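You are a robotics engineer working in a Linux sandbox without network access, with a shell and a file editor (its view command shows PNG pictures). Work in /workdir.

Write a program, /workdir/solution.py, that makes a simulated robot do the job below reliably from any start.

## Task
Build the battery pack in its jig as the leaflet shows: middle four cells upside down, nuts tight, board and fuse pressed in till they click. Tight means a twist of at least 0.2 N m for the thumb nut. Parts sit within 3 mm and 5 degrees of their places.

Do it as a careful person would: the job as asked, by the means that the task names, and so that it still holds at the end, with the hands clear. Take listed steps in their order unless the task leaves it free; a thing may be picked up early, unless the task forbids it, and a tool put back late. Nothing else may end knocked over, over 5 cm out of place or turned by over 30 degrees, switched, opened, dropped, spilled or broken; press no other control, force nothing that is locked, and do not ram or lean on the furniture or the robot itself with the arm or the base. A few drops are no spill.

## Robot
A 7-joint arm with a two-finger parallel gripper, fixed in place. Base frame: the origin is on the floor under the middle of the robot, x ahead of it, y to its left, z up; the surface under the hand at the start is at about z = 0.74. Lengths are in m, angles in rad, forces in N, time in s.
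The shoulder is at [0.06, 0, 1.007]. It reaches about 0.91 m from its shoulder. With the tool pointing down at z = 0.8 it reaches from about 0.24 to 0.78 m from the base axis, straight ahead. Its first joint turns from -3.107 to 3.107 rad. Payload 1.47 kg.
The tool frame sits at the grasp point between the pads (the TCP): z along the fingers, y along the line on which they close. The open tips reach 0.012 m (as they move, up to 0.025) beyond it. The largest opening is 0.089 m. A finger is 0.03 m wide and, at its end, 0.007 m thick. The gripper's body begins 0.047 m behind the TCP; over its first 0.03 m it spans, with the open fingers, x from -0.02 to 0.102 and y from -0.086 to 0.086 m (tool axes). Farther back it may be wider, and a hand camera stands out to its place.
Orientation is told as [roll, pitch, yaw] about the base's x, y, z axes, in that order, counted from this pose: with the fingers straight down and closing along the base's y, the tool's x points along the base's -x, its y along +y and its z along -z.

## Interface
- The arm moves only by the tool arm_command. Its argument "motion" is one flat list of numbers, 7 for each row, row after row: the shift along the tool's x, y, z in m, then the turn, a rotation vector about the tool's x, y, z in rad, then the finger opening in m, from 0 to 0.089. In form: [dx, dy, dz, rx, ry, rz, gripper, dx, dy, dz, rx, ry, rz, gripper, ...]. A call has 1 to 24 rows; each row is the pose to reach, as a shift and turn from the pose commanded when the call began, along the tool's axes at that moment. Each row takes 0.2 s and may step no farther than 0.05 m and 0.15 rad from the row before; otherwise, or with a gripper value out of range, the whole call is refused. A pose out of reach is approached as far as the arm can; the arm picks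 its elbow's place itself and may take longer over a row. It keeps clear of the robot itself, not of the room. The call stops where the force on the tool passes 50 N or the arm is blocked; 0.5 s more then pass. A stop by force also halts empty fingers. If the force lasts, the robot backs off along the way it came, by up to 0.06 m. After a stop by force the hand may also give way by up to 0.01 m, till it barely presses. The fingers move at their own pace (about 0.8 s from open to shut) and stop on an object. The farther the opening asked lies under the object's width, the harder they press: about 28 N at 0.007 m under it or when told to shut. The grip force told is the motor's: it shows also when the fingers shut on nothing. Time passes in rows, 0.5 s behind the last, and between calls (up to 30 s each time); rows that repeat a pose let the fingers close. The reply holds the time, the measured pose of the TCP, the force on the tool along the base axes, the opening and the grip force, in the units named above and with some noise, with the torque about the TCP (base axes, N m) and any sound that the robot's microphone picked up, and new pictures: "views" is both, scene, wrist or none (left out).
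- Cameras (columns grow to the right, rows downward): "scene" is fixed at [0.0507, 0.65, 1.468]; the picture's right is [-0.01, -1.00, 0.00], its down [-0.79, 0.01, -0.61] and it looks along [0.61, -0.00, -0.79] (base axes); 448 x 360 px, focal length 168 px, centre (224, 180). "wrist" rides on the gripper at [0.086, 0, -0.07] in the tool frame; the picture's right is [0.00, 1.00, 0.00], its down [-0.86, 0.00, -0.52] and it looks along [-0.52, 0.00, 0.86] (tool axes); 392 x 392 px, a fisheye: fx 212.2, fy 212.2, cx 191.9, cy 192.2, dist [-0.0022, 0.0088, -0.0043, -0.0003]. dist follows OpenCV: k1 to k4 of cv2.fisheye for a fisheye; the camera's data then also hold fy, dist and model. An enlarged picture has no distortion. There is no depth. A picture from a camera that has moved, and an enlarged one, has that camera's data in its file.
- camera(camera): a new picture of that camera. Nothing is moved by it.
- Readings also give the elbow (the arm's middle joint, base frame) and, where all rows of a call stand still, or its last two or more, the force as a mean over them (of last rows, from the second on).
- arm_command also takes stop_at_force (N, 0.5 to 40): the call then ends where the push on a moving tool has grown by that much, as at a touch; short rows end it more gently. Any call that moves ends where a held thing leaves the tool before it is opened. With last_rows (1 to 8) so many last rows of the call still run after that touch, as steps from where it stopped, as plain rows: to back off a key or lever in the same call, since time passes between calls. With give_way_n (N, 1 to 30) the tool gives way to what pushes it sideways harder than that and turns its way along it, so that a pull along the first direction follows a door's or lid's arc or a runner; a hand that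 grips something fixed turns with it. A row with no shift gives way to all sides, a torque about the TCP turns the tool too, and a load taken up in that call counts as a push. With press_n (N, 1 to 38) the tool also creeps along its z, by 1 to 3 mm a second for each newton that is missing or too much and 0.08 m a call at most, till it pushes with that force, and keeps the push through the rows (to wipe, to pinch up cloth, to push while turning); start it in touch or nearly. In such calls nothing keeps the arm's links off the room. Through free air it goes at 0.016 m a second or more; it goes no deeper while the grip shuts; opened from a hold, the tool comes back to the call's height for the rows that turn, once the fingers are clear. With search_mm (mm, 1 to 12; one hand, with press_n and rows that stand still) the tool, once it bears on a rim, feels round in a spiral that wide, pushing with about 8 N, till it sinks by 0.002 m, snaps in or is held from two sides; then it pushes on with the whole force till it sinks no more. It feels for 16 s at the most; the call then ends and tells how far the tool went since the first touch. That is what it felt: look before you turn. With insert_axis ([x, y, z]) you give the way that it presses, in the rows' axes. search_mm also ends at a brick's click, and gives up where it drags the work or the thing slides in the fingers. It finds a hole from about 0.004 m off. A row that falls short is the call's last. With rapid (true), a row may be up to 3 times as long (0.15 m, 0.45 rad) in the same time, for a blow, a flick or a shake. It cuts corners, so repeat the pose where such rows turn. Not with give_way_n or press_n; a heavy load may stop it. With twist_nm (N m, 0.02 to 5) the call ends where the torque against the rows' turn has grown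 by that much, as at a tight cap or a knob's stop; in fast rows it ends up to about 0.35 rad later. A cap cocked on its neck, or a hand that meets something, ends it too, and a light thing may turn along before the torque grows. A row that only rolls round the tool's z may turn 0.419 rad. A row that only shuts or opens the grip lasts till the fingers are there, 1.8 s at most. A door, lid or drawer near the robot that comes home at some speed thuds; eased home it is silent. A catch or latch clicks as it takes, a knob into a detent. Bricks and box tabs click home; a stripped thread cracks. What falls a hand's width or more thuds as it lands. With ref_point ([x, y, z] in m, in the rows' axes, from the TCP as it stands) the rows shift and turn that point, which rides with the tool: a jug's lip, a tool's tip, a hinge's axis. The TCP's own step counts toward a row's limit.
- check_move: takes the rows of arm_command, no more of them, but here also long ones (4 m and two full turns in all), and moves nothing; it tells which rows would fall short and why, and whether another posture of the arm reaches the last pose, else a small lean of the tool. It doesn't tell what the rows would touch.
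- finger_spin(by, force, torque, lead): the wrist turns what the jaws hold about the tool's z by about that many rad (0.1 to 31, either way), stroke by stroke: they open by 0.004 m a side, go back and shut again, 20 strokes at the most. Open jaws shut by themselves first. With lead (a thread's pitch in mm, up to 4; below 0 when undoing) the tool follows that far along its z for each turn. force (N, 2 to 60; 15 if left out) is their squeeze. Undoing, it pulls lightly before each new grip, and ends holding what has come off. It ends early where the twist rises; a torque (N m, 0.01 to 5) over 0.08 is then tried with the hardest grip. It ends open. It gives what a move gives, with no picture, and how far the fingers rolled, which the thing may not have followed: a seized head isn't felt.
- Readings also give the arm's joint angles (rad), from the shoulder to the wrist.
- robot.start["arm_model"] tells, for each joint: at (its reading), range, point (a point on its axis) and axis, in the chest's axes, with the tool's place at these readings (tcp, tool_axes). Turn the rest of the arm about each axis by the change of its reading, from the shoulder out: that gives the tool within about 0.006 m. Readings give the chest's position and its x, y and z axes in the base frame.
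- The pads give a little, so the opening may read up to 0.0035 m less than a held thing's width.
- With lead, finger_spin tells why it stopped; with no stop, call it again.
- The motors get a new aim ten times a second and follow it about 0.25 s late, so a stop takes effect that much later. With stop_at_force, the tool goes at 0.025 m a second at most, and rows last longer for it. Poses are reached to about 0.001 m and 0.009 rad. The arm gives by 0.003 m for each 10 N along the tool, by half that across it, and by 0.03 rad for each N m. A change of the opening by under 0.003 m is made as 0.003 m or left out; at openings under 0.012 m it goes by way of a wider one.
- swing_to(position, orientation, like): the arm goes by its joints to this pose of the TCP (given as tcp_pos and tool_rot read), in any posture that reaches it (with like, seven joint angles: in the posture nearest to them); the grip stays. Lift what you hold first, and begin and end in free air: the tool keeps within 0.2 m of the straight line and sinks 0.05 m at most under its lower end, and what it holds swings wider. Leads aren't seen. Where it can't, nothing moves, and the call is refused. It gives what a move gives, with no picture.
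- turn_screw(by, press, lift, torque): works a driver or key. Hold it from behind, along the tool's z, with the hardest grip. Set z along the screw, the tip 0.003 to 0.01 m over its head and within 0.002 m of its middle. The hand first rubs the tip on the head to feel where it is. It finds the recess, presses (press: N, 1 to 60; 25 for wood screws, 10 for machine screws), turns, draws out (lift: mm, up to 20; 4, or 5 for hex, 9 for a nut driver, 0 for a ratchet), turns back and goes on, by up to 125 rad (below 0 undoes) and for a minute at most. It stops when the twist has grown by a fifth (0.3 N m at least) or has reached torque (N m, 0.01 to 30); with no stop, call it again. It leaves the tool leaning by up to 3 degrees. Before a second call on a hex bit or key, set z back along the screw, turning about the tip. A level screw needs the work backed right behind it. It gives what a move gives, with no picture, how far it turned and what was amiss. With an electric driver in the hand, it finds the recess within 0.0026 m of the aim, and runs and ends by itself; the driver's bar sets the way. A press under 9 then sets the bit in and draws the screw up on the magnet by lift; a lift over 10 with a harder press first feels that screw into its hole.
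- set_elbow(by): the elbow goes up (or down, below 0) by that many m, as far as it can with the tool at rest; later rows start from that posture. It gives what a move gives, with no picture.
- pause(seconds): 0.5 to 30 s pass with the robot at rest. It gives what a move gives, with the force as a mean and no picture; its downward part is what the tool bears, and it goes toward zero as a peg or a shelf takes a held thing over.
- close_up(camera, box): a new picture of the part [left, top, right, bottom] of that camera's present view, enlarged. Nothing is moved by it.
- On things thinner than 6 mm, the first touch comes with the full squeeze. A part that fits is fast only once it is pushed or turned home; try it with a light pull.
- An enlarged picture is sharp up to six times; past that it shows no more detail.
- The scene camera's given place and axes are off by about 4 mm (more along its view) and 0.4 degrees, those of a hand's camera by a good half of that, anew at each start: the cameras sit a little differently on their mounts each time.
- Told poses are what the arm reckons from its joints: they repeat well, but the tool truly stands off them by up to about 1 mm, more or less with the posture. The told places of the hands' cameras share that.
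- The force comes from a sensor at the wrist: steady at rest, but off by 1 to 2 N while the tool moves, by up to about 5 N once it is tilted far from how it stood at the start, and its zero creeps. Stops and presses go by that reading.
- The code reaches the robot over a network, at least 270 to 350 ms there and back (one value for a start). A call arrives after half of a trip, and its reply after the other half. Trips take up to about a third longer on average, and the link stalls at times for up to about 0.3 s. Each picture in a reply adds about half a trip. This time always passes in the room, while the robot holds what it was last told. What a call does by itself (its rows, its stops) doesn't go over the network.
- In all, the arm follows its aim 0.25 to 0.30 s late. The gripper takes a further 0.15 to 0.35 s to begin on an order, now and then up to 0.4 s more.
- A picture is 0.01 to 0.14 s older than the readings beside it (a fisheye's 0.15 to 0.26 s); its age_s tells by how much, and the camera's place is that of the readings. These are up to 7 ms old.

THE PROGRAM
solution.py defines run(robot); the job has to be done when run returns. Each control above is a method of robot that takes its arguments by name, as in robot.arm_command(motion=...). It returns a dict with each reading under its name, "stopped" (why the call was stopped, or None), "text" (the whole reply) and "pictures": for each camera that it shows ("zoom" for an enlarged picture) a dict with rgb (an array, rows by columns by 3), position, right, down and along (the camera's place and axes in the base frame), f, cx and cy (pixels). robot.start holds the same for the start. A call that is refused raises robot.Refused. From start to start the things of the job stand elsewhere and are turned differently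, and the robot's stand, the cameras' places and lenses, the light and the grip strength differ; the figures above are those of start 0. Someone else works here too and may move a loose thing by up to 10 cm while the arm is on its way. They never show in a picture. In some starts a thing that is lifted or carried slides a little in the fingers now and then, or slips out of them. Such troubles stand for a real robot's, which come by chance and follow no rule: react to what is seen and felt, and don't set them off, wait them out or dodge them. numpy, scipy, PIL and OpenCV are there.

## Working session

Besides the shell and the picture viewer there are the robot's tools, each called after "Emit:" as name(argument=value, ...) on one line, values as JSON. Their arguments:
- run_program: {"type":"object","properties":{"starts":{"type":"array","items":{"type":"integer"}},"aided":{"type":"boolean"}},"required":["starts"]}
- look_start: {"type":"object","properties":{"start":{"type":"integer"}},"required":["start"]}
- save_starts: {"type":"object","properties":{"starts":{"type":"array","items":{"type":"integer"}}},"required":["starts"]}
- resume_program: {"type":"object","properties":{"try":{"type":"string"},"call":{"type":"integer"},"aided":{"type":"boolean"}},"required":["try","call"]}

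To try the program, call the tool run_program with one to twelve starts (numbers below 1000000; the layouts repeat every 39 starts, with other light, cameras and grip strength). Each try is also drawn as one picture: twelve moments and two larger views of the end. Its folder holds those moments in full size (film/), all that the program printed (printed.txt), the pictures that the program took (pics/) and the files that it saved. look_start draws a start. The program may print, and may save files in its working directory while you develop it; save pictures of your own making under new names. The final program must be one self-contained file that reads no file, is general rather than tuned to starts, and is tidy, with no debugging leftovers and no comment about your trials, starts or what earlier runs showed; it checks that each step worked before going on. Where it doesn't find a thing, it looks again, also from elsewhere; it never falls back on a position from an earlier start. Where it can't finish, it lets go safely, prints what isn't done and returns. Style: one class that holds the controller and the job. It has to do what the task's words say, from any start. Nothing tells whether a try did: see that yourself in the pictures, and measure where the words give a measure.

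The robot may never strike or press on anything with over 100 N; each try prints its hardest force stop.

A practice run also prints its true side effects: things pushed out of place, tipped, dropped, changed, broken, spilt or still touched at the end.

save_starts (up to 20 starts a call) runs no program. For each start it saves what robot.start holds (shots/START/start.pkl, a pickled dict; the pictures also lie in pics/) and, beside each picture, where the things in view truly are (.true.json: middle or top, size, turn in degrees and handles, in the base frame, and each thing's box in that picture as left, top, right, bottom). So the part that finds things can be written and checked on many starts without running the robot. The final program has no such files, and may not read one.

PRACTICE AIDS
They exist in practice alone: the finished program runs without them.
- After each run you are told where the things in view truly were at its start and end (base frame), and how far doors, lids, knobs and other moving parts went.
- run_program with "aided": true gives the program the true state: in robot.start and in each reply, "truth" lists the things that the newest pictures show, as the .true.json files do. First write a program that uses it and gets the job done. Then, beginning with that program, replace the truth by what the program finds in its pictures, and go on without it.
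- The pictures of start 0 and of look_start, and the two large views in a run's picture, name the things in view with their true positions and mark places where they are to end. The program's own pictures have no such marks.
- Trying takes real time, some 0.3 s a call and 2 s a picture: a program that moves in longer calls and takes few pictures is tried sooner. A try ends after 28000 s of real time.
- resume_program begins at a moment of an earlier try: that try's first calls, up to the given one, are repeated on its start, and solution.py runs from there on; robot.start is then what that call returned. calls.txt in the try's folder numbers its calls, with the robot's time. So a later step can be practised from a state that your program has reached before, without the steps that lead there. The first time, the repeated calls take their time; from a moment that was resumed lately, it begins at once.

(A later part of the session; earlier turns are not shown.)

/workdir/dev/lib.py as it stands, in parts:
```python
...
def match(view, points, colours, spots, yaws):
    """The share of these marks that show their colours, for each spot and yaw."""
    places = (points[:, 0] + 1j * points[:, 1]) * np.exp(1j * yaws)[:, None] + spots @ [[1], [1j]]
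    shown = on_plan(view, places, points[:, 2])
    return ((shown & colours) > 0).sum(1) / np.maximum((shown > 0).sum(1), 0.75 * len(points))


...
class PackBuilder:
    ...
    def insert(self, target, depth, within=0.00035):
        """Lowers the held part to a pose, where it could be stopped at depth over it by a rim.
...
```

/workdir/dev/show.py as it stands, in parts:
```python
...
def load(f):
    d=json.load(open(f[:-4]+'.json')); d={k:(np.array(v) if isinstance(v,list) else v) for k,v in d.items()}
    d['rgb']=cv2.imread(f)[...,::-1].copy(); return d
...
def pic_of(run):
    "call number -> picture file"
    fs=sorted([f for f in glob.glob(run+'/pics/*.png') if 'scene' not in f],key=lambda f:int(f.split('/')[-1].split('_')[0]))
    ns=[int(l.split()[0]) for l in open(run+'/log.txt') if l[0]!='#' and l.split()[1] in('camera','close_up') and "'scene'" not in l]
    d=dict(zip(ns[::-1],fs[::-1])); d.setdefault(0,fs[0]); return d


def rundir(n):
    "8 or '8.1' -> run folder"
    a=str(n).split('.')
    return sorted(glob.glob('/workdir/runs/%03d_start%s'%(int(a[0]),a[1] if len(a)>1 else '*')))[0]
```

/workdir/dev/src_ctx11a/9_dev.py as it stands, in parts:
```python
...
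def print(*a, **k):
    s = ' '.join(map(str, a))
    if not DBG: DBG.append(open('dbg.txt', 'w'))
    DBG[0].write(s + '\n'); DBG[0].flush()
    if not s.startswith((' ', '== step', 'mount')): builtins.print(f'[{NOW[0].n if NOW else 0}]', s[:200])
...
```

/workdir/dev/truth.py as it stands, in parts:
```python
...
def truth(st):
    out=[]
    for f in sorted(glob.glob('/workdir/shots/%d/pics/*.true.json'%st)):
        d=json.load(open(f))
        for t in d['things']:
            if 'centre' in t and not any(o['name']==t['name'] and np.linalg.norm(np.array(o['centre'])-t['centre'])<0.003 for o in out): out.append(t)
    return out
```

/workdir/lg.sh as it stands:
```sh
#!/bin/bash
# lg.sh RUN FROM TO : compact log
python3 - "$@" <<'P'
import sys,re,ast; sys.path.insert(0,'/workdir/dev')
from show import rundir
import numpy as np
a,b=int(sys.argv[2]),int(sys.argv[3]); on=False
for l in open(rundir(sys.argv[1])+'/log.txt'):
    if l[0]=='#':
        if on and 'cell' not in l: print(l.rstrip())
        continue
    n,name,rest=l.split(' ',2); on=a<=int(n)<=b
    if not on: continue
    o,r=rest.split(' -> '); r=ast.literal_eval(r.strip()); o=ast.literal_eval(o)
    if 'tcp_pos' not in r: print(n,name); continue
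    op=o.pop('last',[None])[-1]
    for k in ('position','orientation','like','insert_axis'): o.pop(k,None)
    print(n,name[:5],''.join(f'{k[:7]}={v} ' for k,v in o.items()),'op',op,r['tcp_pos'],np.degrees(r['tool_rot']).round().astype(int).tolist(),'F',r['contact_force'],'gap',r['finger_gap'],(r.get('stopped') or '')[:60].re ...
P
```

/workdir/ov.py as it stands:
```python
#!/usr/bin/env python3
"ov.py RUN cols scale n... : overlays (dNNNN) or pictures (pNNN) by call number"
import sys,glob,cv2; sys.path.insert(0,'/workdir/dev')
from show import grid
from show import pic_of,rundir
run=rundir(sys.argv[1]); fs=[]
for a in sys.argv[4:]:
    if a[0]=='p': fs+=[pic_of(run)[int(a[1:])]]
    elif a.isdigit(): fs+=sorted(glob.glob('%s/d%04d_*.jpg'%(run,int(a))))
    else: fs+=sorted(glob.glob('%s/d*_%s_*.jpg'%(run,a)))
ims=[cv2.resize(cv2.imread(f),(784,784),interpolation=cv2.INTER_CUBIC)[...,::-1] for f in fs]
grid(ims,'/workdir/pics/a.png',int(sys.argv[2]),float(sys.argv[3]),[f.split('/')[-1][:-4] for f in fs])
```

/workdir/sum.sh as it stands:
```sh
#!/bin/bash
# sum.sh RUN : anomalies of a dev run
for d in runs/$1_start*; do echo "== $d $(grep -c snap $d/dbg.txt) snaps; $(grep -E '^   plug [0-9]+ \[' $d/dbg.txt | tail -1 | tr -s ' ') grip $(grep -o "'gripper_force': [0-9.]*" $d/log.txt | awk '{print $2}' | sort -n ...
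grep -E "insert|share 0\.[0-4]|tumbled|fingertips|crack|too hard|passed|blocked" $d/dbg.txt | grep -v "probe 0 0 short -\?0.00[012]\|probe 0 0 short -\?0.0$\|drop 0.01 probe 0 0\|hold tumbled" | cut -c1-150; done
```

```bash
cd /workdir && ./sum.sh 038; ./lg.sh 38.128 328 343; grep -n "50 N\|passed" runs/038_start127/dbg.txt | cut -c1-400; ./ov.py 38.128 3 1 p341 p344 p347
```

```text
== runs/038_start120 2 snaps;  plug 27 [-0.24 0.16 -0.56] [-2.4 0.6 15.5] True grip 28.8;  push 23  [-5. -3.5 21.5] True 
== runs/038_start121 2 snaps;  plug 15 [ 0.06 -0.05 0.05] [-0.8 -1.8 9.2] True grip 28.7;  push 23  [-4.6 2. 20.9] True 
   insert cell drop 0.011 probe 0 0 short 0.0071
   insert thumb nut drop 0.0 probe 1.4 0 short 0.0025
   insert thumb nut drop 0.0 probe -1.4 0 short -0.0012
   insert thumb nut drop 0.0 probe 1.4 0 short 0.003
   insert thumb nut drop 0.0 probe -1.4 0 short 0.0001
== runs/038_start123 2 snaps;  plug 18 [-0.03 -0.7 -0.9 ] [-1.1 -0.2 11. ] True grip 28.7;  push 34  [-0.9 -2.4 31.9] True 
   tumbled 357 [[0.403, -0.712, 0.575, 0.617], [0.903, 0.41, -0.125, -0.049], [-0.147, 0.57, 0.808, 0.752]] 0.0002938594398621227
   tumbled 583 [[-0.375, -0.926, -0.042, 0.296], [-0.927, 0.373, 0.043, 0.261], [-0.025, 0.055, -0.998, 0.746]] 0.0003547146529477999
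== runs/038_start124 2 snaps;  plug 24 [-0.05 0.26 1.74] [-3.8 2.1 18.3] False grip 28.6;  push 34  [-2.9 -8.1 31.9] True  push 23  [ 0.9 -1.7 21.5] True 
   insert lying cell drop 0.011 probe 0 0 short 0.0078
   fingertips 0.0045
== runs/038_start125 2 snaps;  plug 24 [ 0.34 -0.44 -1.32] [-3.2 -0.4 15.1] True grip 28.8;  push 34  [-1.6 -5.1 32.1] True 
== runs/038_start126 2 snaps;  plug 24 [ 0.22 0.34 -0.76] [-1. 0.3 12.8] True grip 28.7;  push 23  [-5.9 -1.8 20.1] True 
== runs/038_start127 2 snaps;  plug 27 [-0.64 0.53 1.07] [-2.4 7.7 22.9] False grip 28.8;  push 34  [-3.9 -4.3 31.9] True  push 34  [-5. -5.1 31.3] True 
   fingertips 0.0035
  [605] arm_command [0.5246, 0.3986, 0.8829] F [-1.5, -0.7, 1.2] gap 0.0 {'stopped': 'stopped in row 1: the force on the tool passed its limit at 50 N
== runs/038_start128 0 snaps;  grip 28.7; 
== runs/038_start129 2 snaps;  plug 21 [ 0.65 -0.56 -0.34] [ 0.1 1.1 15.3] True grip 28.6;  push 34  [-1.5 -2.9 31.7] True 
== runs/038_start130 2 snaps;  plug 18 [ 0.13 -0.96 2.05] [-0.2 0.8 14.2] False grip 28.9;  push 34  [-4.7 -2.8 32.8] True  push 23  [-2.1 -3. 21. ] True 
   fingertips 0.0038
== runs/038_start131 2 snaps;  plug 24 [0.4 0.28 2.23] [-3.8 3.3 19.6] False grip 28.9;  push 23  [-1.7 -3.2 20.9] True 
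   insert circuit board drop 0.0 probe 0 0 short 0.0046
   insert circuit board drop 0.0 probe 1.4 0 short -0.0008
   fingertips 0.0045
== runs/038_start132 2 snaps;  plug 15 [ 0.08 -0.35 -0.31] [-0.4 -1.7 9.4] True grip 28.5;  push 23  [-9.6 0.7 21.3] True 
328 arm_c rows=2  op 0.05 [0.4415, -0.5496, 0.901] [0, 15, 150] F [0.0, 0.5, -0.1] gap 0.0496  
329 swing  op None [0.4427, -0.55, 0.8983] [0, 0, 103] F [-0.2, 0.2, -0.3] gap 0.0496  
330 arm_c rows=3  op 0.05 [0.4428, -0.5499, 0.8246] [0, 0, 103] F [0.1, -0.1, 0.1] gap 0.0499  
331 camera
332 close_up
333 arm_c rows=5  op 0.069 [0.4426, -0.5495, 0.7938] [0, 0, 103] F [0.2, 0.2, 0.1] gap 0.0688  
334 arm_c stop_at=6 rows=11  op 0.069 [0.4428, -0.5494, 0.7634] [0, 0, 103] F [-0.1, 0.1, -0.1] gap 0.0688  
335 arm_c rows=1  op 0.044 [0.4428, -0.5494, 0.7638] [0, 0, 103] F [-0.3, 0.8, 0.7] gap 0.0559  
336 arm_c rows=4  op 0.044 [0.4426, -0.549, 0.7886] [0, 0, 103] F [-0.2, 0.3, -1.0] gap 0.0559  
337 arm_c rows=4  op 0.044 [0.443, -0.5495, 0.8989] [0, 0, 103] F [0.1, -0.3, -1.5] gap 0.0559  
338 swing  op None [0.598, -0.2363, 0.9004] [0, 0, 91] F [1.6, 3.7, 0.7] gap 0.0437 the held thing left the tool; the commanded pose is now the  
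339 arm_c rows=1  op 0.044 [0.5964, -0.2414, 0.9] [0, 1, 91] F [0.2, 0.3, -0.2] gap 0.0437  
340 arm_c rows=1  op 0.089 [0.5963, -0.2414, 0.9001] [0, 1, 91] F [0.0, 0.8, -0.3] gap 0.0888  
341 camera
342 arm_c rows=1  op 0.089 [0.5963, -0.2414, 0.9] [0, 1, 91] F [-0.1, 0.4, -0.2] gap 0.0888  
343 swing  op None [0.3091, -0.4561, 1.0201] [0, 20, 119] F [0.4, 0.4, -0.2] gap 0.0888  
76:  [605] arm_command [0.5246, 0.3986, 0.8829] F [-1.5, -0.7, 1.2] gap 0.0 {'stopped': 'stopped in row 1: the force on the tool passed its limit at 50 N (the readi', 'heard': 'snap'}Traceback (most recent call last):
  File "/workdir/./ov.py", line 8, in <module>
    if a[0]=='p': fs+=[pic_of(run)[int(a[1:])]]
                       ~~~~~~~~~~~^^^^^^^^^^^^
KeyError: 347
```

View /workdir/runs/038_start128/film.png

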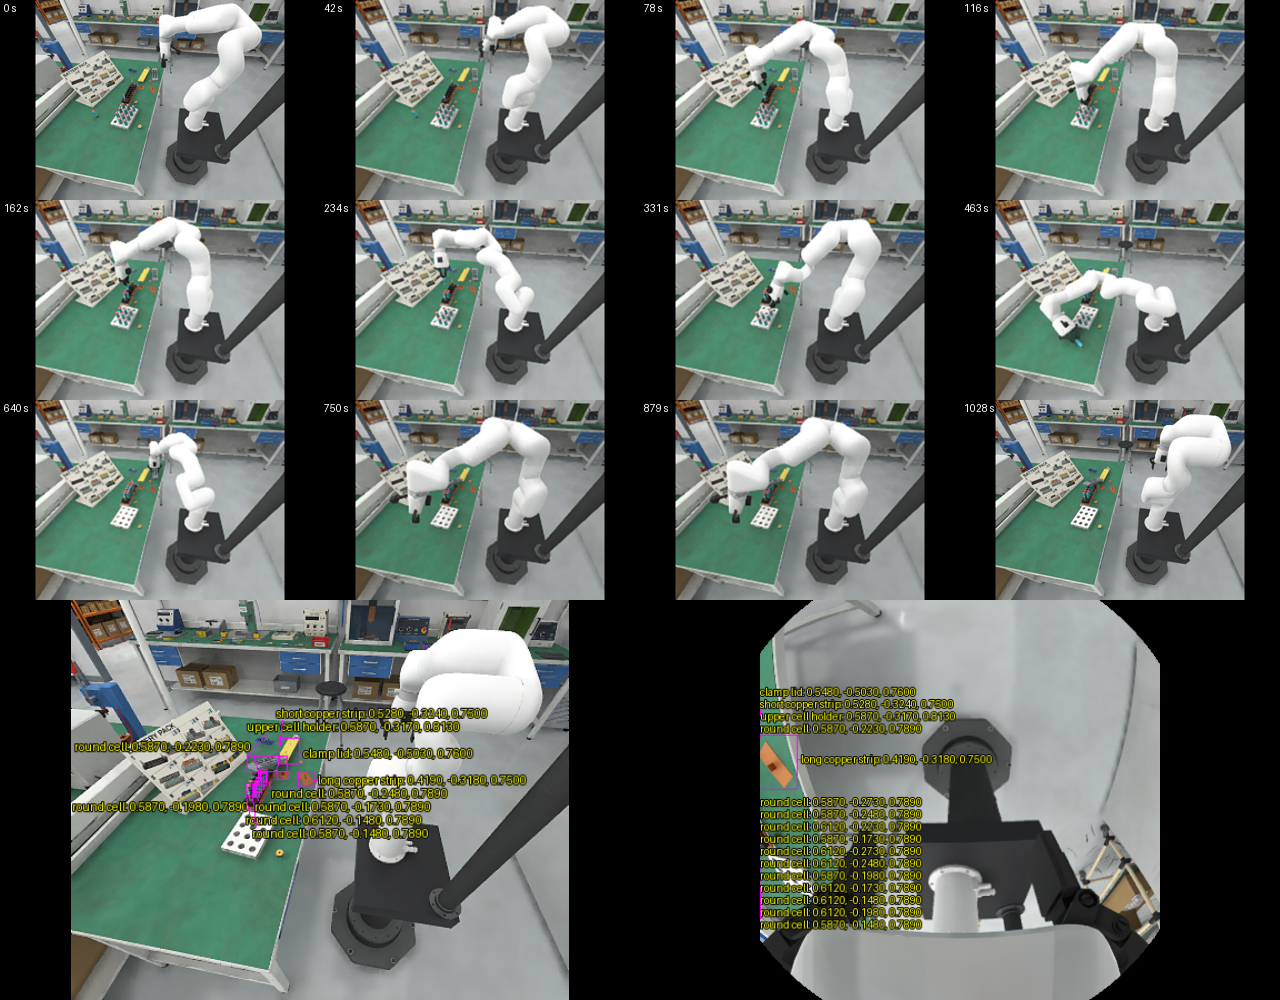

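```bash
cd /workdir && python3 - <<'EOF'
import sys,pickle; sys.path.insert(0,'dev')
from show import *
r=rundir('38.128'); P=pic_of(r); print([k for k in sorted(P) if 338<k<380])
f=open(r+'/truth.pkl','rb')
last=None
while True:
    try: n,t=pickle.load(f)
    except EOFError: break
    t=t['things'] if isinstance(t,dict) else t
    for x in t:
        if 'upper' in x['name'] and n in(331,341,344,346,348): print(n,x)
EOF
./ov.py 38.128 3 1 p341 p344 p346 p348 p350 p352
```

```text
[341, 344, 346, 348, 350, 352, 355, 357, 359, 361, 363, 365, 367, 369, 371, 373, 375, 377, 379]
331 {'name': 'upper cell holder', 'centre': [0.444, -0.549, 0.747], 'size': [0.224, 0.056, 0.014], 'yaw': -77.0, 'tilt': 0, 'foot_top_z': [0.74, 0.754]}
341 {'name': 'upper cell holder', 'centre': [0.587, -0.317, 0.813], 'size': [0.224, 0.056, 0.014], 'yaw': -107.0, 'tilt': 23, 'foot_top_z': [0.763, 0.863]}
344 {'name': 'upper cell holder', 'centre': [0.587, -0.317, 0.813], 'size': [0.224, 0.056, 0.014], 'yaw': -107.0, 'tilt': 23, 'foot_top_z': [0.763, 0.863]}
346 {'name': 'upper cell holder', 'centre': [0.587, -0.317, 0.813], 'size': [0.224, 0.056, 0.014], 'yaw': -107.0, 'tilt': 23, 'foot_top_z': [0.763, 0.863]}
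348 {'name': 'upper cell holder', 'centre': [0.587, -0.317, 0.813], 'size': [0.224, 0.056, 0.014], 'yaw': -107.0, 'tilt': 23, 'foot_top_z': [0.763, 0.863]}
```

View /workdir/pics/a.png

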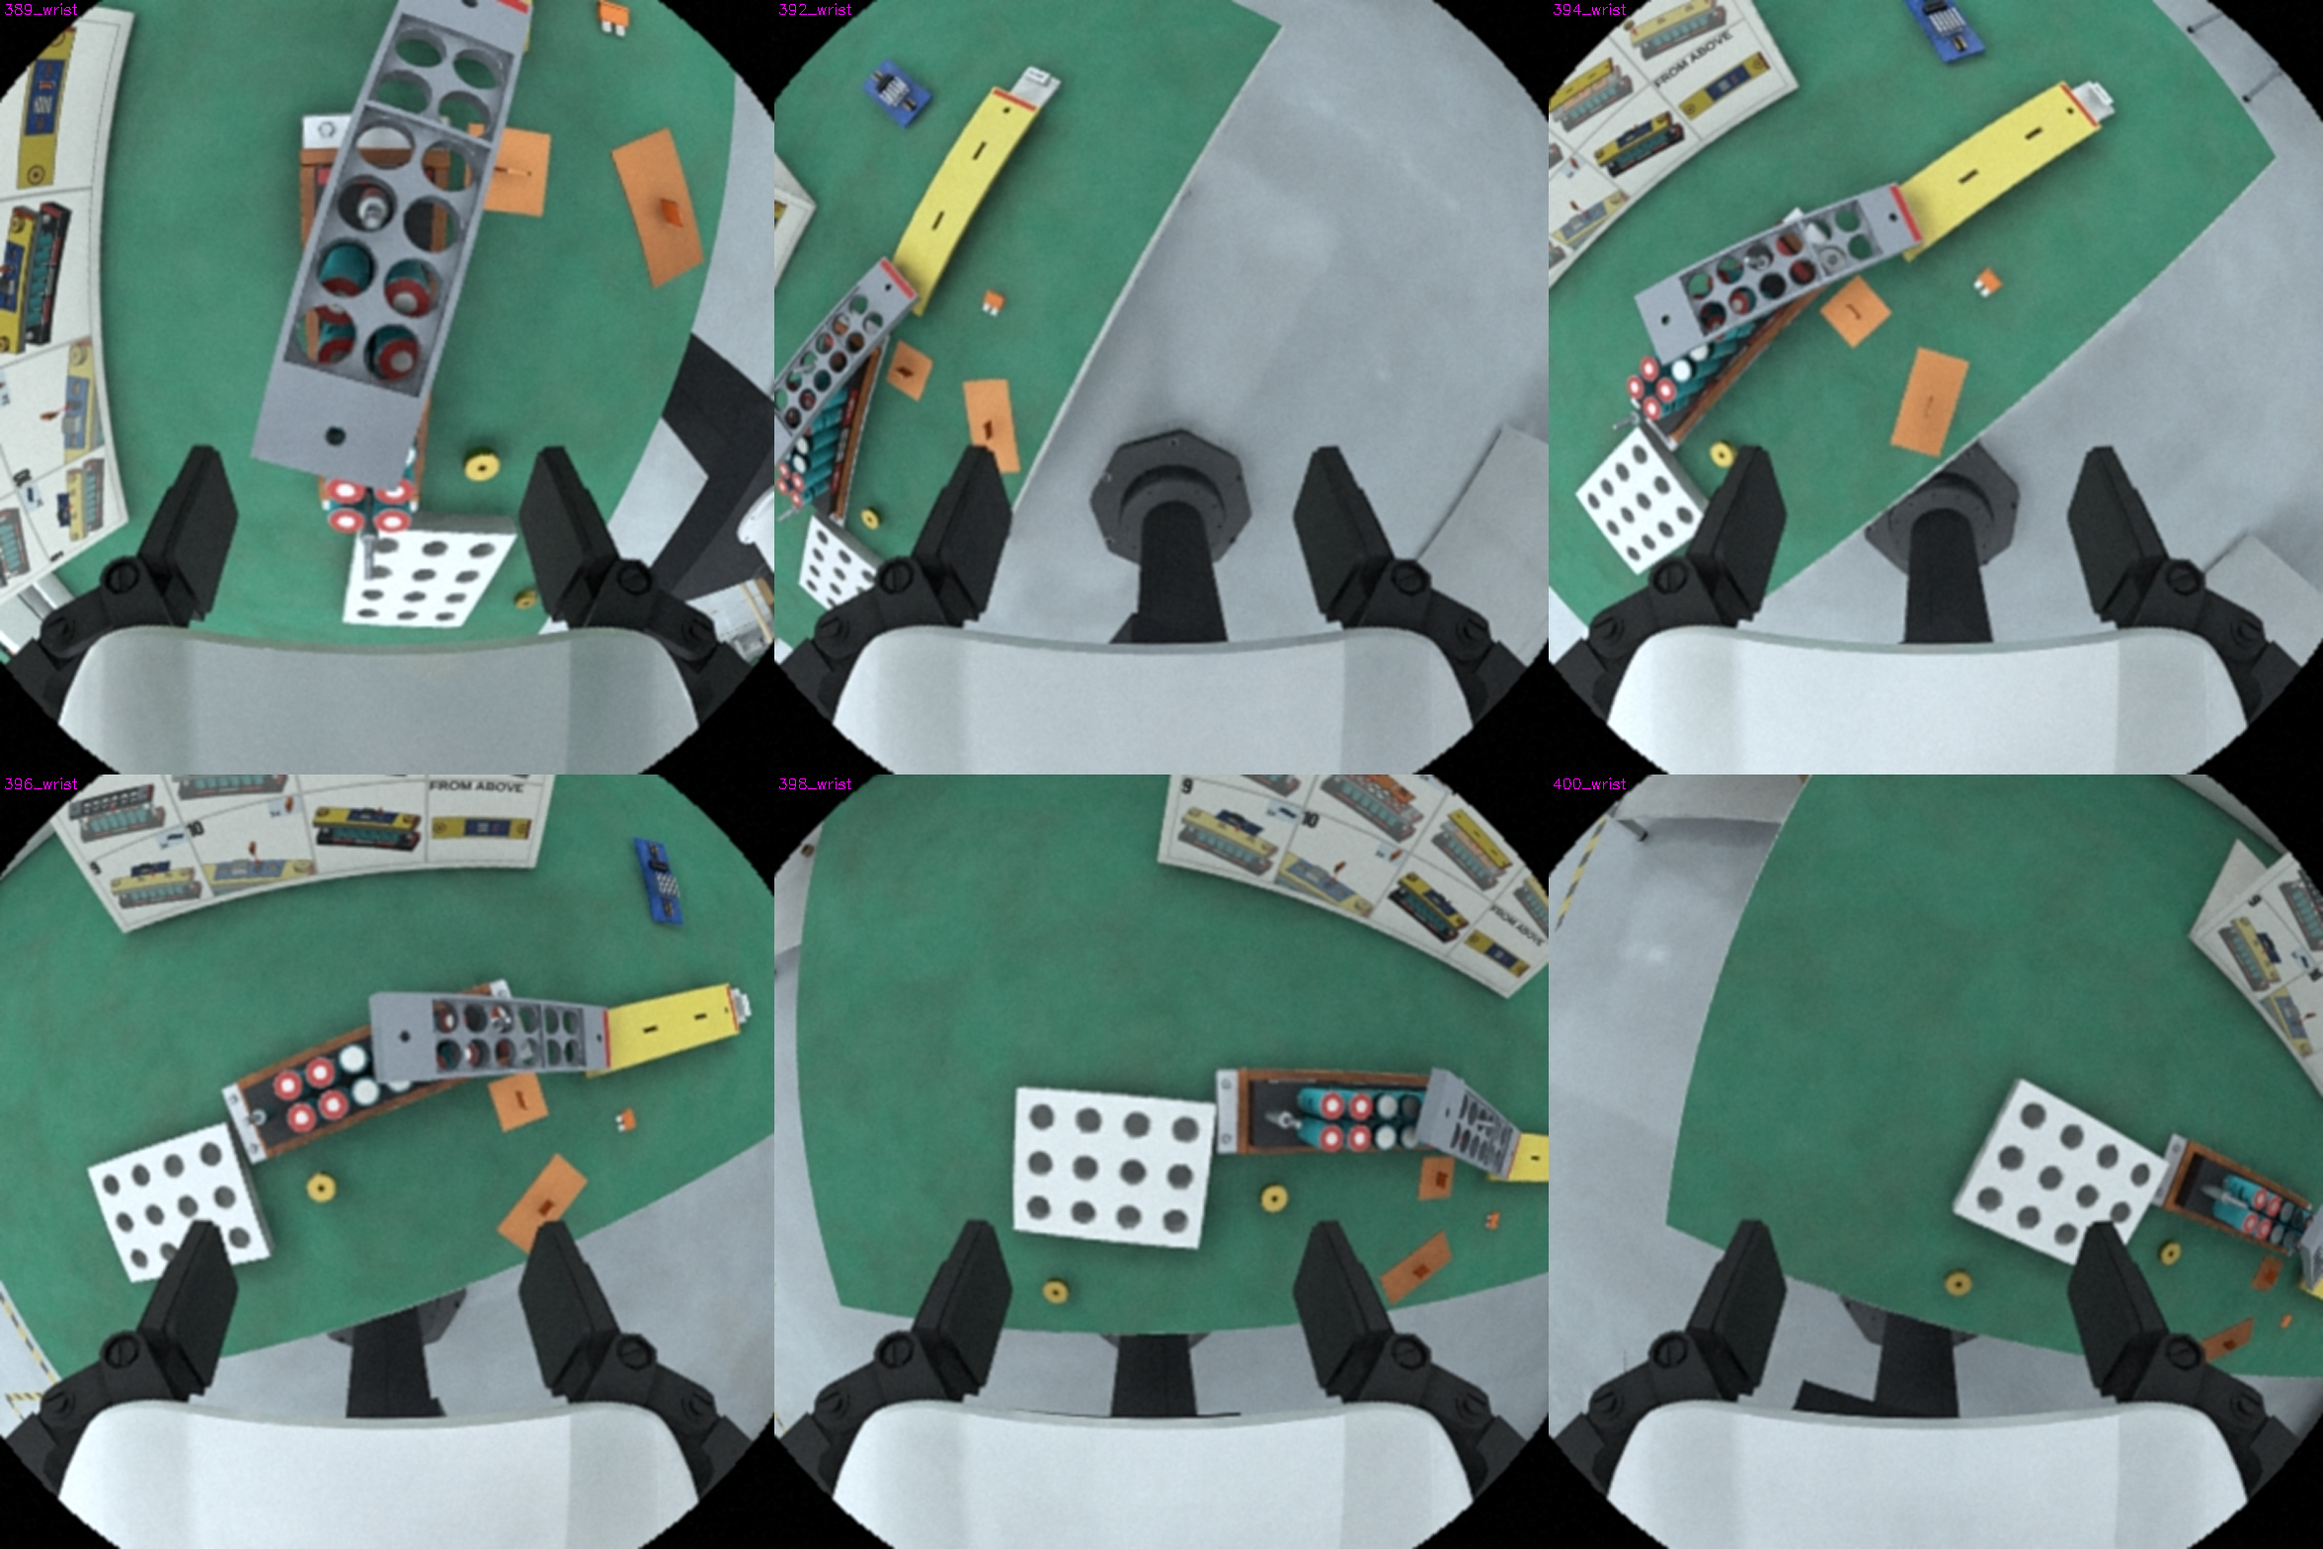

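```bash
cd /workdir && cat > dev/slips.py <<'EOF'
import glob,re,os,pickle,ast,sys
import numpy as np
n_runs=0
for d in sorted(glob.glob('/workdir/runs/0*_start*')):
    if int(d.split('/')[-1][:3])<int(sys.argv[1]) or not os.path.exists(d+'/dbg.txt'): continue
    txt=open(d+'/dbg.txt').read(); 
    if '== step 0 ' not in txt: continue
    n_runs+=1
    log={}
    for l in open(d+'/log.txt'):
        m=re.match(r'(\d+) (\w+) ',l)
        if m: log[int(m[1])]=l
    pr=open(d+'/printed.txt').read()
    for m in re.finditer(r'\[(\d+)\] (.*?): the (.*?) slipped',pr):
        n=int(m[1])
        k=next((k for k in (n-1,n) if 'left the tool' in log.get(k,'')),n)
        l=log[k]; pos=re.search(r"'tcp_pos': (\[.*?\])",l)[1]
        print(d.split('/')[-1],n,m[2][:10].ljust(10),m[3][:12].ljust(12),l.split()[1][:5],'prev',log[k-1].split()[1][:5],pos,'END' if '== step 21' in txt else 'stop')
print(n_runs,'runs')
EOF
python3 dev/slips.py 20
```

```text
027_start1 167 cell 6     lying cell   arm_c prev arm_c [0.3996, 0.1048, 0.794] END
027_start1 547 circuit bo circuit boar arm_c prev arm_c [0.7815, 0.1167, 0.7976] END
027_start13 261 cell 9     cell         arm_c prev arm_c [0.1792, 0.6487, 0.8538] END
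027_start13 511 circuit bo circuit boar arm_c prev arm_c [0.7801, 0.4213, 0.9097] END
027_start14 578 fuse       fuse         arm_c prev arm_c [0.2621, 0.32, 0.8852] END
027_start16 32 cell 1     cell         arm_c prev arm_c [0.2943, 0.7817, 0.8502] END
028_start39 266 cell 9     cell         arm_c prev arm_c [0.1761, 0.6397, 0.859] END
028_start40 278 cell 10    cell         arm_c prev arm_c [0.1995, 0.4956, 0.8608] END
028_start41 282 cell 9     cell         arm_c prev arm_c [0.1591, 0.5884, 0.8539] stop
028_start42 31 cell 1     cell         arm_c prev arm_c [0.3616, 0.5254, 0.9593] stop
028_start42 450 first nut  thumb nut    arm_c prev arm_c [0.2676, 0.3097, 0.7942] stop
028_start47 149 cell 6     cell         arm_c prev arm_c [0.1951, 0.5597, 0.845] stop
028_start47 440 first nut  thumb nut    arm_c prev arm_c [0.1858, 0.4223, 0.8879] stop
028_start47 476 second nut thumb nut    swing prev arm_c [0.4593, 0.3198, 0.905] stop
028_start49 331 cell 12    cell         arm_c prev arm_c [0.2052, 0.6033, 0.8538] END
028_start49 423 short stri short copper arm_c prev arm_c [0.4213, 0.2606, 0.7965] END
028_start49 629 fuse       fuse         arm_c prev arm_c [0.421, 0.3207, 0.7913] END
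028_start51 431 lid        clamp lid    arm_c prev arm_c [0.5966, 0.1413, 0.8972] END
028_start51 553 circuit bo circuit boar arm_c prev arm_c [0.7671, 0.2747, 0.9085] END
028_start51 632 fuse       fuse         arm_c prev arm_c [0.3792, 0.2803, 0.7735] END
028_start52 364 long strip long copper  arm_c prev arm_c [0.3332, 0.3662, 0.797] END
028_start52 477 second nut thumb nut    arm_c prev arm_c [0.3392, 0.3194, 0.9037] END
028_start54 108 cell 5     cell         arm_c prev arm_c [0.2722, 0.5612, 0.9463] END
028_start54 136 cell 5     lying cell   arm_c prev arm_c [0.4613, 0.1459, 0.7941] END
032_start41 173 cell 6     cell         arm_c prev arm_c [0.2071, 0.5518, 0.846] END
032_start41 284 cell 8     cell         arm_c prev arm_c [0.2081, 0.61, 0.8466] END
032_start41 373 cell 11    cell         arm_c prev arm_c [0.1291, 0.6169, 0.8528] END
032_start57 280 cell 10    cell         arm_c prev arm_c [0.1033, 0.5355, 0.8534] END
032_start57 462 second nut thumb nut    arm_c prev arm_c [0.0605, 0.445, 0.9049] END
032_start91 176 cell 6     cell         arm_c prev arm_c [0.1855, 0.4205, 0.7863] END
034_start79 147 cell 6     cell         swing prev arm_c [0.2849, 0.24, 0.9038] END
034_start79 177 cell 7     cell         arm_c prev arm_c [0.2161, 0.4516, 0.9489] END
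034_start80 33 cell 1     cell         arm_c prev arm_c [0.2185, 0.7304, 0.8548] END
034_start80 138 cell 5     cell         arm_c prev arm_c [0.2353, 0.5894, 0.845] END
034_start83 191 cell 7     cell         arm_c prev arm_c [0.1123, 0.5322, 0.8452] END
034_start86 314 cell 12    cell         arm_c prev arm_c [0.1472, 0.6402, 0.8541] stop
034_start86 458 second nut thumb nut    arm_c prev arm_c [0.1865, 0.4197, 0.9048] stop
034_start87 449 second nut thumb nut    arm_c prev arm_c [0.142, 0.419, 0.9032] END
034_start94 197 cell 6     lying cell   swing prev arm_c [0.3563, 0.3522, 0.9293] END
036_start119 62 cell 2     cell         arm_c prev arm_c [0.247, 0.5536, 0.853] stop
038_start124 153 cell 6     cell         arm_c prev arm_c [0.3195, 0.2539, 0.8272] END
038_start124 282 cell 10    cell         arm_c prev arm_c [0.0871, 0.5509, 0.8541] END
038_start126 338 upper cell upper cell h arm_c prev arm_c [0.4998, 0.0692, 0.8988] END
038_start126 370 long strip long copper  arm_c prev arm_c [0.3691, 0.2602, 0.9069] END
038_start128 339 upper cell upper cell h swing prev arm_c [0.598, -0.2363, 0.9004] stop
038_start129 55 cell 1     cell         arm_c prev arm_c [0.3187, 0.5697, 0.8531] END
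038_start129 66 cell 1     cell         arm_c prev arm_c [0.3183, 0.5689, 0.9569] END
038_start129 295 cell 8     lying cell   arm_c prev arm_c [0.1611, 0.4055, 0.8806] END
038_start131 164 cell 6     lying cell   arm_c prev arm_c [0.3122, 0.2355, 0.7941] END
038_start131 329 cell 11    cell         arm_c prev arm_c [0.0937, 0.6484, 0.8538] END
63 runs
```

```bash
cd /workdir && cat src/3_vision.py
```

```text
# ---------------------------------------------------------------- pictures

MAT_COLOUR = np.array([76, 130, 102]) / 255
PLAN_REACH = 0.42


def camera_pose(picture):
    T = np.eye(4)
    T[:3, :3] = Rotation.from_matrix(np.c_[picture["right"], picture["down"], picture["along"]]).as_matrix()
    T[:3, 3] = picture["position"]
    return T


def make_view(picture, camera):
    return SimpleNamespace(image=picture["rgb"].astype(np.float32) / 255, camera=camera, blockers=[],
                           f=np.array([picture["f"], picture.get("fy", picture["f"])]),
                           centre=np.array([picture["cx"], picture["cy"]]) - 0.5,
                           dist=picture["dist"] if picture.get("model") == "fisheye" else None)


def bent(dist, angle):
    return np.polyval([*dist[::-1], 1], angle ** 2)


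def project(view, points):
    p = (points - view.camera[:3, 3]) @ view.camera[:3, :3]
    if view.dist is None:
        return view.centre + view.f * p[..., :2] / np.maximum(p[..., 2:], 1e-6)
    radius = norm(p[..., :2], axis=-1, keepdims=True) + 1e-12
    angle = np.arctan2(radius, p[..., 2:])
    return view.centre + view.f * p[..., :2] / radius * angle * bent(view.dist, np.minimum(angle, 1.3))


def rays(view, pixels):
    """Unit rays through these pixels, in the camera's axes."""
    xy = (pixels - view.centre) / view.f
    radius = norm(xy, axis=-1, keepdims=True) + 1e-12
    angle = np.arctan(radius) if view.dist is None else radius / bent(view.dist, radius / bent(view.dist, radius))
    return np.concatenate([xy / radius * np.sin(angle), np.cos(angle)], -1)


def in_picture(view, points):
    pixels = project(view, points)
    inside = (pixels > 4).all(-1) & (pixels < np.array(view.image.shape[1::-1]) - 5).all(-1)
    return inside if view.dist is None else inside & (norm(pixels - view.centre, axis=-1) < 1.0 * view.f[0])


def in_sight(view, points, owner=None):
    """Which points are in the picture and hidden by nothing that is known, but for their owner."""
    seen = in_picture(view, points)
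    for thing, T, solids in view.blockers:
        if thing is not owner or thing is None:
            back = inv(T)
            eye, local = apply(back, view.camera[:3, 3]), apply(back, points)
            for solid in solids:
                seen &= ~hides(solid, eye, local)
    return seen


def steep(view, points, slope):
    """Which points lie no farther aside of the camera than this many times their depth under it."""
    way = points - view.camera[:3, 3]
    return norm(way[:, :2], axis=1) < -way[:, 2] * slope


def colours_of(image):
    """The colour class of each pixel, with the green mat as the standard for cast and exposure."""
    r, g, b = np.moveaxis(image, -1, 0)
    green = (g > 1.3 * r) & (g > 1.08 * b) & (g > 0.2)
    if green.sum() > 2000:
        image = image * (MAT_COLOUR / np.median(image[green], 0)).astype(np.float32)
    hue, strength, value = np.moveaxis(cv2.cvtColor(image, cv2.COLOR_RGB2HSV), -1, 0)
    classes = np.array([RED, ORANGE, YELLOW, OTHER, MAT, TEAL, BLUE, OTHER, RED], np.uint16)
    colours = classes[np.digitize(hue, [11, 36, 70, 115, 170, 203, 250, 330])]
    colours[strength < 0.23] = GREY
    colours[(value < 0.2) | ((value < 0.38) & (strength < 0.3))] = DARK
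    return colours


def shows(view, points, colours):
    """The share of these points that show one of these colours."""
    pixels = project(view, points)[None].astype(np.float32)
    return (cv2.remap(colours_of(view.image), pixels, None, cv2.INTER_NEAREST) & colours > 0).mean()


def plan_of(view, hidden):
    """The picture's colours laid out on the table's plane, a mm to a pixel; 0 where nothing shows."""
    steps = np.arange(-PLAN_REACH, PLAN_REACH, MM)
    x, y = np.meshgrid(steps + view.camera[0, 3], steps + view.camera[1, 3], indexing="ij")
    pixels = project(view, np.stack([x, y, np.full_like(x, TABLE)], -1)).astype(np.float32)
    shown = cv2.remap((~hidden).astype(np.uint8), pixels, None, cv2.INTER_NEAREST) > 0
    image = cv2.remap(cv2.GaussianBlur(view.image, (0, 0), 0.5), pixels, None, cv2.INTER_LINEAR)
    colours = colours_of(image * shown[..., None]) * shown
    colours[[0, -1]] = colours[:, [0, -1]] = 0
    return colours


def on_plan(view, places, heights):
    """The plan's colours for points at these places (x + iy) and heights."""
    eye, last = view.camera[:3, 3], len(view.plan) - 1
    scale = (eye[2] - TABLE) / np.maximum(eye[2] - heights, 0.01) / MM
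    at = (places - eye[0] - 1j * eye[1]) * scale + (PLAN_REACH / MM + 0.5) * (1 + 1j)
    return view.plan[np.clip(at.real, 0, last).astype(int), np.clip(at.imag, 0, last).astype(int)]


def match(view, points, colours, spots, yaws):
    """The share of these marks that show their colours, for each spot and yaw."""
    places = (points[:, 0] + 1j * points[:, 1]) * np.exp(1j * yaws)[:, None] + spots @ [[1], [1j]]
    shown = on_plan(view, places, points[:, 2])
    return ((shown & colours) > 0).sum(1) / np.maximum((shown > 0).sum(1), 0.75 * len(points))


def candidates(view, part, height, least):
    """Poses, best first, at which the marks of a part resting at this height agree with the view."""
    rest, symmetry = raised(part.rest, height), part.symmetry if upright(part.rest) else 1
    marks = [(apply(rest, points), colours) for points, colours in part.marks]
    (anchor, *_), colour = marks[0]
    size = max(norm(points[:, :2], axis=1).max() for points, _ in marks)
    stride = int(np.clip(size / 0.012, 2, 6))
    area = (view.plan & colour > 0).astype(np.uint8)
    if size > 0.03:
        area -= cv2.erode(area, np.ones((19, 19), np.uint8))
    eye = view.camera[:3, 3]
    seeds = np.argwhere(area[::stride, ::stride]) * stride * MM - PLAN_REACH
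    seeds = seeds * (eye[2] - anchor[2]) / (eye[2] - TABLE) + eye[:2]
    count = int(np.clip(size / 0.0012, 24, 120)) // symmetry if symmetry else 1
    yaws = np.repeat(turns(count) / max(symmetry, 1), len(seeds))
    arm = (anchor[0] + 1j * anchor[1]) * np.exp(1j * yaws)
    spots, score = np.tile(seeds, (count, 1)) - np.c_[arm.real, arm.imag], np.ones(len(yaws))
    for group in marks:
        score = score * match(view, *group, spots, yaws)
        spots, yaws, score = spots[score > least], yaws[score > least], score[score > least]
    found = []
    while len(score) and len(found) < 20:
        best = score.argmax()
        near = norm(spots - spots[best], axis=1) < max(0.5 * size, 0.012)
        turn = wrap((yaws - yaws[best]) * symmetry) / max(symmetry, 1)
        alike = near & (score > 0.85 * score[best]) & (np.abs(turn) < 0.4)
        found.append((score[best], pose(*spots[alike].mean(0), 0, yaws[best] + turn[alike].mean()) @ rest))
        spots, yaws, score = spots[~near], yaws[~near], score[~near]
    return found


def trace(view, thing, T, reach):
    """Seeks a thing's edges in a view, within reach (m) of where the pose T puts them.

    Gives the edge points that are in sight, for each the normal (camera axes) of the plane of sight
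    through the edge that was found, and whether one was found.
    """
    eye = view.camera[:3, 3]
    rows = np.vstack(thing.part.edges(apply(inv(T), eye) / MM))
    rows = rows[in_sight(view, apply(T, rows[:, :3]), thing)]
    if not len(rows):
        return rows[:, :3], rows[:, :3], np.zeros(0, bool)
    points = apply(T, rows[:, :3])
    pixels = project(view, points)
    along = project(view, points + 1e-4 * rows[:, 3:6] @ T[:3, :3].T) - pixels
    along /= norm(along, axis=1, keepdims=True) + 1e-12
    across = along[:, ::-1] * [1, -1]
    outward = project(view, points + 1e-4 * rows[:, 6:9] @ T[:3, :3].T) - pixels
    across *= np.where((outward * across).sum(1, keepdims=True) < 0, -1, 1)
    reach = max(1.5, reach * view.f[0] / norm(points - eye, axis=1).mean())
    offsets = np.arange(-reach - 1.5, reach + 1.6, 0.5)
    at = pixels[:, None] + offsets[:, None] * across[:, None]
    profile = sum(cv2.remap(view.image, (at + k * along[:, None]).astype(np.float32), None, cv2.INTER_CUBIC)
                  for k in (-1, 0, 1)) / 3
    step, offsets = profile[:, :-4] - profile[:, 4:], offsets[3:-3]
    step = np.where(rows[:, 9:].any(1)[:, None], (step * rows[:, None, 9:]).sum(2), norm(step, axis=2) / 1.7)
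    before, here, after = step[:, :-2], step[:, 1:-1], step[:, 2:]
    peaks = here * (here >= before) * (here > after)
    best = np.arange(len(rows)), (peaks * np.exp(-0.5 * (offsets / reach) ** 2)).argmax(1)
    bend = np.minimum(before[best] - 2 * here[best] + after[best], -1e-6)
    hit = pixels + (offsets[best[1]] + np.clip((before[best] - after[best]) / bend, -1, 1) / 4)[:, None] * across
    normals = np.cross(rays(view, hit - along), rays(view, hit + along))
    return rows[:, :3], normals / (norm(normals, axis=1, keepdims=True) + 1e-12), peaks[best] > 0.035


def misses(view, T, points, normals):
    """By how many pixels points miss their planes of sight, and how a twist of the base frame about
    its origin changes that."""
    points, normals = apply(T, points), normals @ view.camera[:3, :3].T
    way = points - view.camera[:3, 3]
    scale = view.f[0] / norm(way, axis=1)
    return (way * normals).sum(1) * scale, points, normals * scale[:, None]


def slopes(frame, points, normals):
    """The change of the misses with a twist of the points in this frame."""
    return np.c_[normals @ frame[:3, :3], np.cross(points - frame[:3, 3], normals) @ frame[:3, :3]]


def weights(view, miss, found, points, reach):
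    width = np.maximum(0.6, 0.35 * reach * view.f[0] / norm(points - view.camera[:3, 3], axis=1))
    return found / (1 + (miss / width) ** 2) ** 2 / width ** 2


def fit(views, thing, T, slack, reach=0.004, frame=None):
    """Fits a thing's edges to views, from the pose T on. Gives the pose and the share of edges met.

    slack tells how far it may shift and turn on each axis of the frame (else: level, at the thing).
    """
    frame = pose(*T[:3, 3]) if frame is None else frame
    stiffness, change = 1 / np.maximum(slack, 1e-7) ** 2, np.zeros(6)
    start = inv(frame) @ T
    for reach in np.geomspace(reach, 0.0005, 4):
        traces = [trace(view, thing, T, reach) for view in views]
        for _ in range(4):
            normal, pull, met = np.diag(stiffness), -stiffness * change, []
            for view, (local, normals, found) in zip(views, traces):
                miss, points, normals = misses(view, T, local, normals)
                J = slopes(frame @ pose(*change[:3]), points, normals)
                w = weights(view, miss, found, points, reach) * min(1, 12 / max(len(miss), 1))
                normal, pull = normal + J.T @ (J * w[:, None]), pull - J.T @ (w * miss)
                met += list(found & (np.abs(miss) < 0.6 + view.f[0] / 1000))
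            change = change + np.linalg.solve(normal, pull)
            T = frame @ twist(change) @ start
    return T, sum(met) / max(len(met), 15)


def best_fit(view, thing, guesses, slack, reach):
    return max((fit([view], thing, guess, slack, reach) for guess in guesses), key=lambda result: result[1])


def nut_guesses(view, T):
    """Poses on its hub, head and edge at which a nut would show about where it does at the pose T."""
    seen, floor = apply(T, [0, 0, 0.0095]), apply(T, NUT.corners)[:, 2].min()
    way, guesses = view.camera[:3, 3] - seen, []
    for rest, yaws in ((NUT.rest, [0]), (ON_HEAD, [0]), (ON_EDGE, turns(12))):
        place = seen + way / way[2] * (floor + apply(rest, [0, 0, 0.0095])[2] - seen[2])
        guesses += [pose(*(place + shift)[:2], floor, yaw) @ rest
                    for yaw, shift in product(yaws, [np.zeros(3), *circle(4.5, 0, 6 if len(yaws) == 1 else 3)])]
    return guesses


def patch_planes(view, colours, near):
    """Outward normals of planes of sight that touch the patch of these colours next to a point."""
    mask = cv2.morphologyEx((colours_of(view.image) & colours > 0).astype(np.uint8), cv2.MORPH_OPEN, np.ones((5, 5)))
    _, labels, stats, middles = cv2.connectedComponentsWithStats(mask)
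    merit = stats[1:, cv2.CC_STAT_AREA] / (norm(middles[1:] - project(view, near), axis=1) + 40) ** 2
    if not len(merit):
        return np.zeros((0, 3))
    pixels, outs = np.argwhere(labels == merit.argmax() + 1)[:, ::-1], circle(1 / MM, 0, 24)[:, :2]
    rim, along = pixels[(pixels @ outs.T).argmax(0)], outs[:, ::-1] * [1, -1]
    normals = np.cross(rays(view, rim - along), rays(view, rim + along))
    return normals / norm(normals, axis=1, keepdims=True) @ view.camera[:3, :3].T


def fit_block(views, half, colours, near):
    """The pose of a block, with these half sizes, that fills its patches in the views, and its miss (m)."""
    normals = [patch_planes(view, colours, near) for view in views]
    if min(map(len, normals)) == 0:
        return pose(*near), np.inf
    offsets = np.concatenate([n @ view.camera[:3, 3] for n, view in zip(normals, views)])
    normals, attitudes = np.vstack(normals), Rotation.random(20000, random_state=0).as_matrix()
    offsets = offsets - np.abs(normals @ attitudes) @ half
    middles = offsets @ np.linalg.pinv(normals).T
    miss = np.abs(middles @ normals.T - offsets).mean(1)
    T = pose(*middles[miss.argmin()])
    T[:3, :3] = attitudes[miss.argmin()]
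    return T, miss.min()


def fit_mount(views, jig):
    """Fits the jig's pose and the error of the camera's mount to views from several sides.

    Each view also gets a small error of its own, as the arm doesn't stand quite where it reckons.
    """
    told, T, error = [view.camera for view in views], jig.pose, np.zeros((len(views) + 1, 6))
    slack = np.r_[[0.01] * 3, 1e-7, 1e-7, 0.05, [0.002] * 3, [0.004] * 3,
                  np.tile([0.0002] * 3 + [0.0003] * 3, len(views))]
    guesses = [pose(*shift) @ T for shift in grid((-7, 0, 7), (-7, 0, 7), [0])]
    apparent = [best_fit(view, jig, guesses, [0.005, 0.005, 0.005, 0.005, 0.005, 0.05], 0.005)[0] for view in views]
    traces = [trace(view, jig, seen, 0.001) for view, seen in zip(views, apparent)]
    for reach in (0.02, 0.002, 0.001, 0.0006, 0.0005):
        for _ in range(4):
            normal, pull, met = np.diag(1 / slack ** 2), -np.r_[np.zeros(6), error.ravel()] / slack ** 2, []
            for k, (view, (local, normals, found)) in enumerate(zip(views, traces)):
                miss, points, normals = misses(view, T, local, normals)
                J = np.zeros((len(miss), len(slack)))
                J[:, :6] = slopes(T, points, normals)
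                J[:, 6:12] = J[:, 12 + 6 * k:18 + 6 * k] = -slopes(view.camera, points, normals)
                w = weights(view, miss, found, points, reach)
                normal, pull = normal + J.T @ (J * w[:, None]), pull - J.T @ (w * miss)
                met += list(found & (np.abs(miss) < 1))
            change = np.linalg.solve(normal, pull)
            T, error = T @ twist(change[:6]), error + change[6:].reshape(-1, 6)
            for view, camera, own in zip(views, told, error[1:]):
                view.camera = camera @ twist(error[0] + own)
        traces = [trace(view, jig, T, min(reach, 0.001)) for view in views]
    print('mount', (error[0] * 1000).round(2), 'own', np.abs(error[1:] * 1000).max(0).round(2))  #DBG
    return T, twist(error[0]), np.mean(met)
```

```bash
cd /workdir && ./lg.sh 38.127 592 612; sed -n 60,82p runs/038_start127/dbg.txt | cut -c1-200; sed -n 25,36p src/5_see.py
```

```text
592 close_up
593 arm_c rows=1  op 0.0 [0.5399, 0.3796, 0.9306] [-1, -28, 135] F [-0.8, -0.1, -0.4] gap 0.0  
594 swing  op None [0.5234, 0.3982, 0.9039] [0, 0, -45] F [-0.7, 0.0, -0.4] gap 0.0  
595 arm_c stop_at=3 rows=13  op 0.0 [0.5242, 0.3985, 0.8871] [0, 0, -46] F [-0.7, 0.0, 0.5] gap 0.0 STOP 12: changed by as much  
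596 arm_c rows=1  op 0.0 [0.5244, 0.3984, 0.8869] [0, 0, -46] F [-0.5, 0.2, 3.6] gap 0.0  
597 arm_c rows=1  op 0.0 [0.5243, 0.3985, 0.8868] [0, 0, -46] F [-0.9, -0.9, 6.5] gap 0.0  
598 arm_c rows=1  op 0.0 [0.5242, 0.3987, 0.8867] [0, 0, -46] F [-2.0, -2.1, 9.3] gap 0.0  
599 arm_c rows=1  op 0.0 [0.5244, 0.3988, 0.8867] [1, 0, -46] F [-3.5, -3.3, 13.3] gap 0.0  
600 arm_c rows=1  op 0.0 [0.5246, 0.3987, 0.8866] [1, 0, -46] F [-3.4, -3.0, 15.6] gap 0.0  
601 arm_c rows=1  op 0.0 [0.5246, 0.3987, 0.8866] [1, 0, -46] F [-4.7, -3.9, 18.5] gap 0.0  
602 arm_c rows=1  op 0.0 [0.5246, 0.3986, 0.8866] [1, 0, -46] F [-4.5, -3.2, 20.7] gap 0.0  
603 arm_c rows=1  op 0.0 [0.5246, 0.3986, 0.8866] [1, 0, -46] F [-4.7, -4.5, 23.2] gap 0.0  
604 arm_c rows=1  op 0.0 [0.5246, 0.3985, 0.8866] [1, 0, -46] F [-5.3, -4.8, 26.9] gap 0.0  
605 arm_c rows=1  op 0.0 [0.5246, 0.3986, 0.8829] [1, 0, -46] F [-1.5, -0.7, 1.2] gap 0.0 STOP 1: passed its limit at  snap
606 arm_c rows=1  op 0.0 [0.5247, 0.3988, 0.8827] [1, 0, -46] F [-3.0, -2.1, 5.9] gap 0.0  
607 arm_c rows=1  op 0.0 [0.5248, 0.3988, 0.8826] [1, 0, -46] F [-4.4, -3.3, 8.8] gap 0.0  
608 arm_c rows=1  op 0.0 [0.5247, 0.3987, 0.8825] [1, 0, -46] F [-3.3, -3.3, 12.5] gap 0.0  
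609 arm_c rows=1  op 0.0 [0.5247, 0.3988, 0.8824] [2, 0, -46] F [-4.9, -4.6, 16.5] gap 0.0  
610 arm_c rows=1  op 0.0 [0.5248, 0.3987, 0.8824] [2, 0, -46] F [-5.7, -4.7, 20.2] gap 0.0  
611 arm_c rows=1  op 0.0 [0.5247, 0.3986, 0.8824] [2, 0, -46] F [-5.5, -5.2, 23.4] gap 0.0  
612 arm_c rows=1  op 0.0 [0.5248, 0.3987, 0.8823] [2, 0, -46] F [-7.3, -6.7, 27.5] gap 0.0  
   push 34 [0.5047 0.4155 0.8665] [-3.9 -4.3 31.9] True
  [517] sits circuit board share 1.00 change [0.7 0.3 0.1] [-0.  -0.  -0.2] at [0.5122 0.4094 0.8415] | vs clamp lid [ 9.2 -8.6 12.5] tilt 0
  [518] sits circuit board share 1.00 change [-0.  0.  0.] [-0. -0. -0.] at [0.5122 0.4094 0.8416] | vs clamp lid [ 9.2 -8.6 12.6] tilt 0
== step 21 fuse call 518 t 1256.5 cpu 53
   plug 0 settled [0.07 0.12 9.98]
   plug 12 [ 0.15 -0.75  4.95] [ 0.  -0.7 10.6] False
   plug 15 [ 0.13 -0.68  4.8 ] [ 0.4 -0.8 13.4] False
   plug 18 [ 0.13 -0.73  4.8 ] [-0.5  0.2 15.8] False
   plug 21 [ 0.19 -0.75  4.75] [-0.5  1.6 18.9] False
   plug 24 [ 0.22 -0.18  4.48] [-1.2  3.7 23. ] False
   plug 27 [-0.64  0.53  1.07] [-2.4  7.7 22.9] False
   plug eased [-0.91  0.79  0.55] [ 0.1 -0.1  5.9] False
  [592] sits fuse share 0.81 change [-0.9  1.6  0.1] [ 1.9 -2.   0.1] at [0.5222 0.3992 0.8529]
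   fingertips 0.0035
   push 12 [0.5242 0.3987 0.8867] [-2.  -2.1  9.3] False
   push 23 [0.5246 0.3986 0.8866] [-4.5 -3.2 20.7] False
  [605] arm_command [0.5246, 0.3986, 0.8829] F [-1.5, -0.7, 1.2] gap 0.0 {'stopped': 'stopped in row 1: the force on the tool passed its limit at 50 N (the readi', 'heard': 'snap'}
   push 34 [0.5245 0.3985 0.8823] [-5.  -5.1 31.3] True
  [621] sits fuse share 1.00 change [ 1.3 -1.  -3. ] [-1.9  2.  -0.1] at [0.5238 0.3985 0.8499] | vs short copper [-15.2  16.5  15.9] tilt 0
== end call 621 t 1399.1 cpu 56
   cells 0
        return pose(*(target - apply(tool @ self.mount, [0, 0, distance]))) @ tool

    def viewpoints(self, target, distance):
        """The free poses from which the camera looks down at a point, the handiest first."""
        tools = [self.viewpoint(target, heading_of(self.aim) + turn, tilt, distance)
                 for tilt in (15, 0, 30, 45, 60) for turn in sorted(wrap(turns(12)), key=abs)]
        tools = [tool for tool in tools if self.reaches(tool) and self.is_clear([tool], 0.015)]
        if not tools:
            raise RuntimeError("a thing lies where it can't be looked at")
        return tools

    def covered(self, view):
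```

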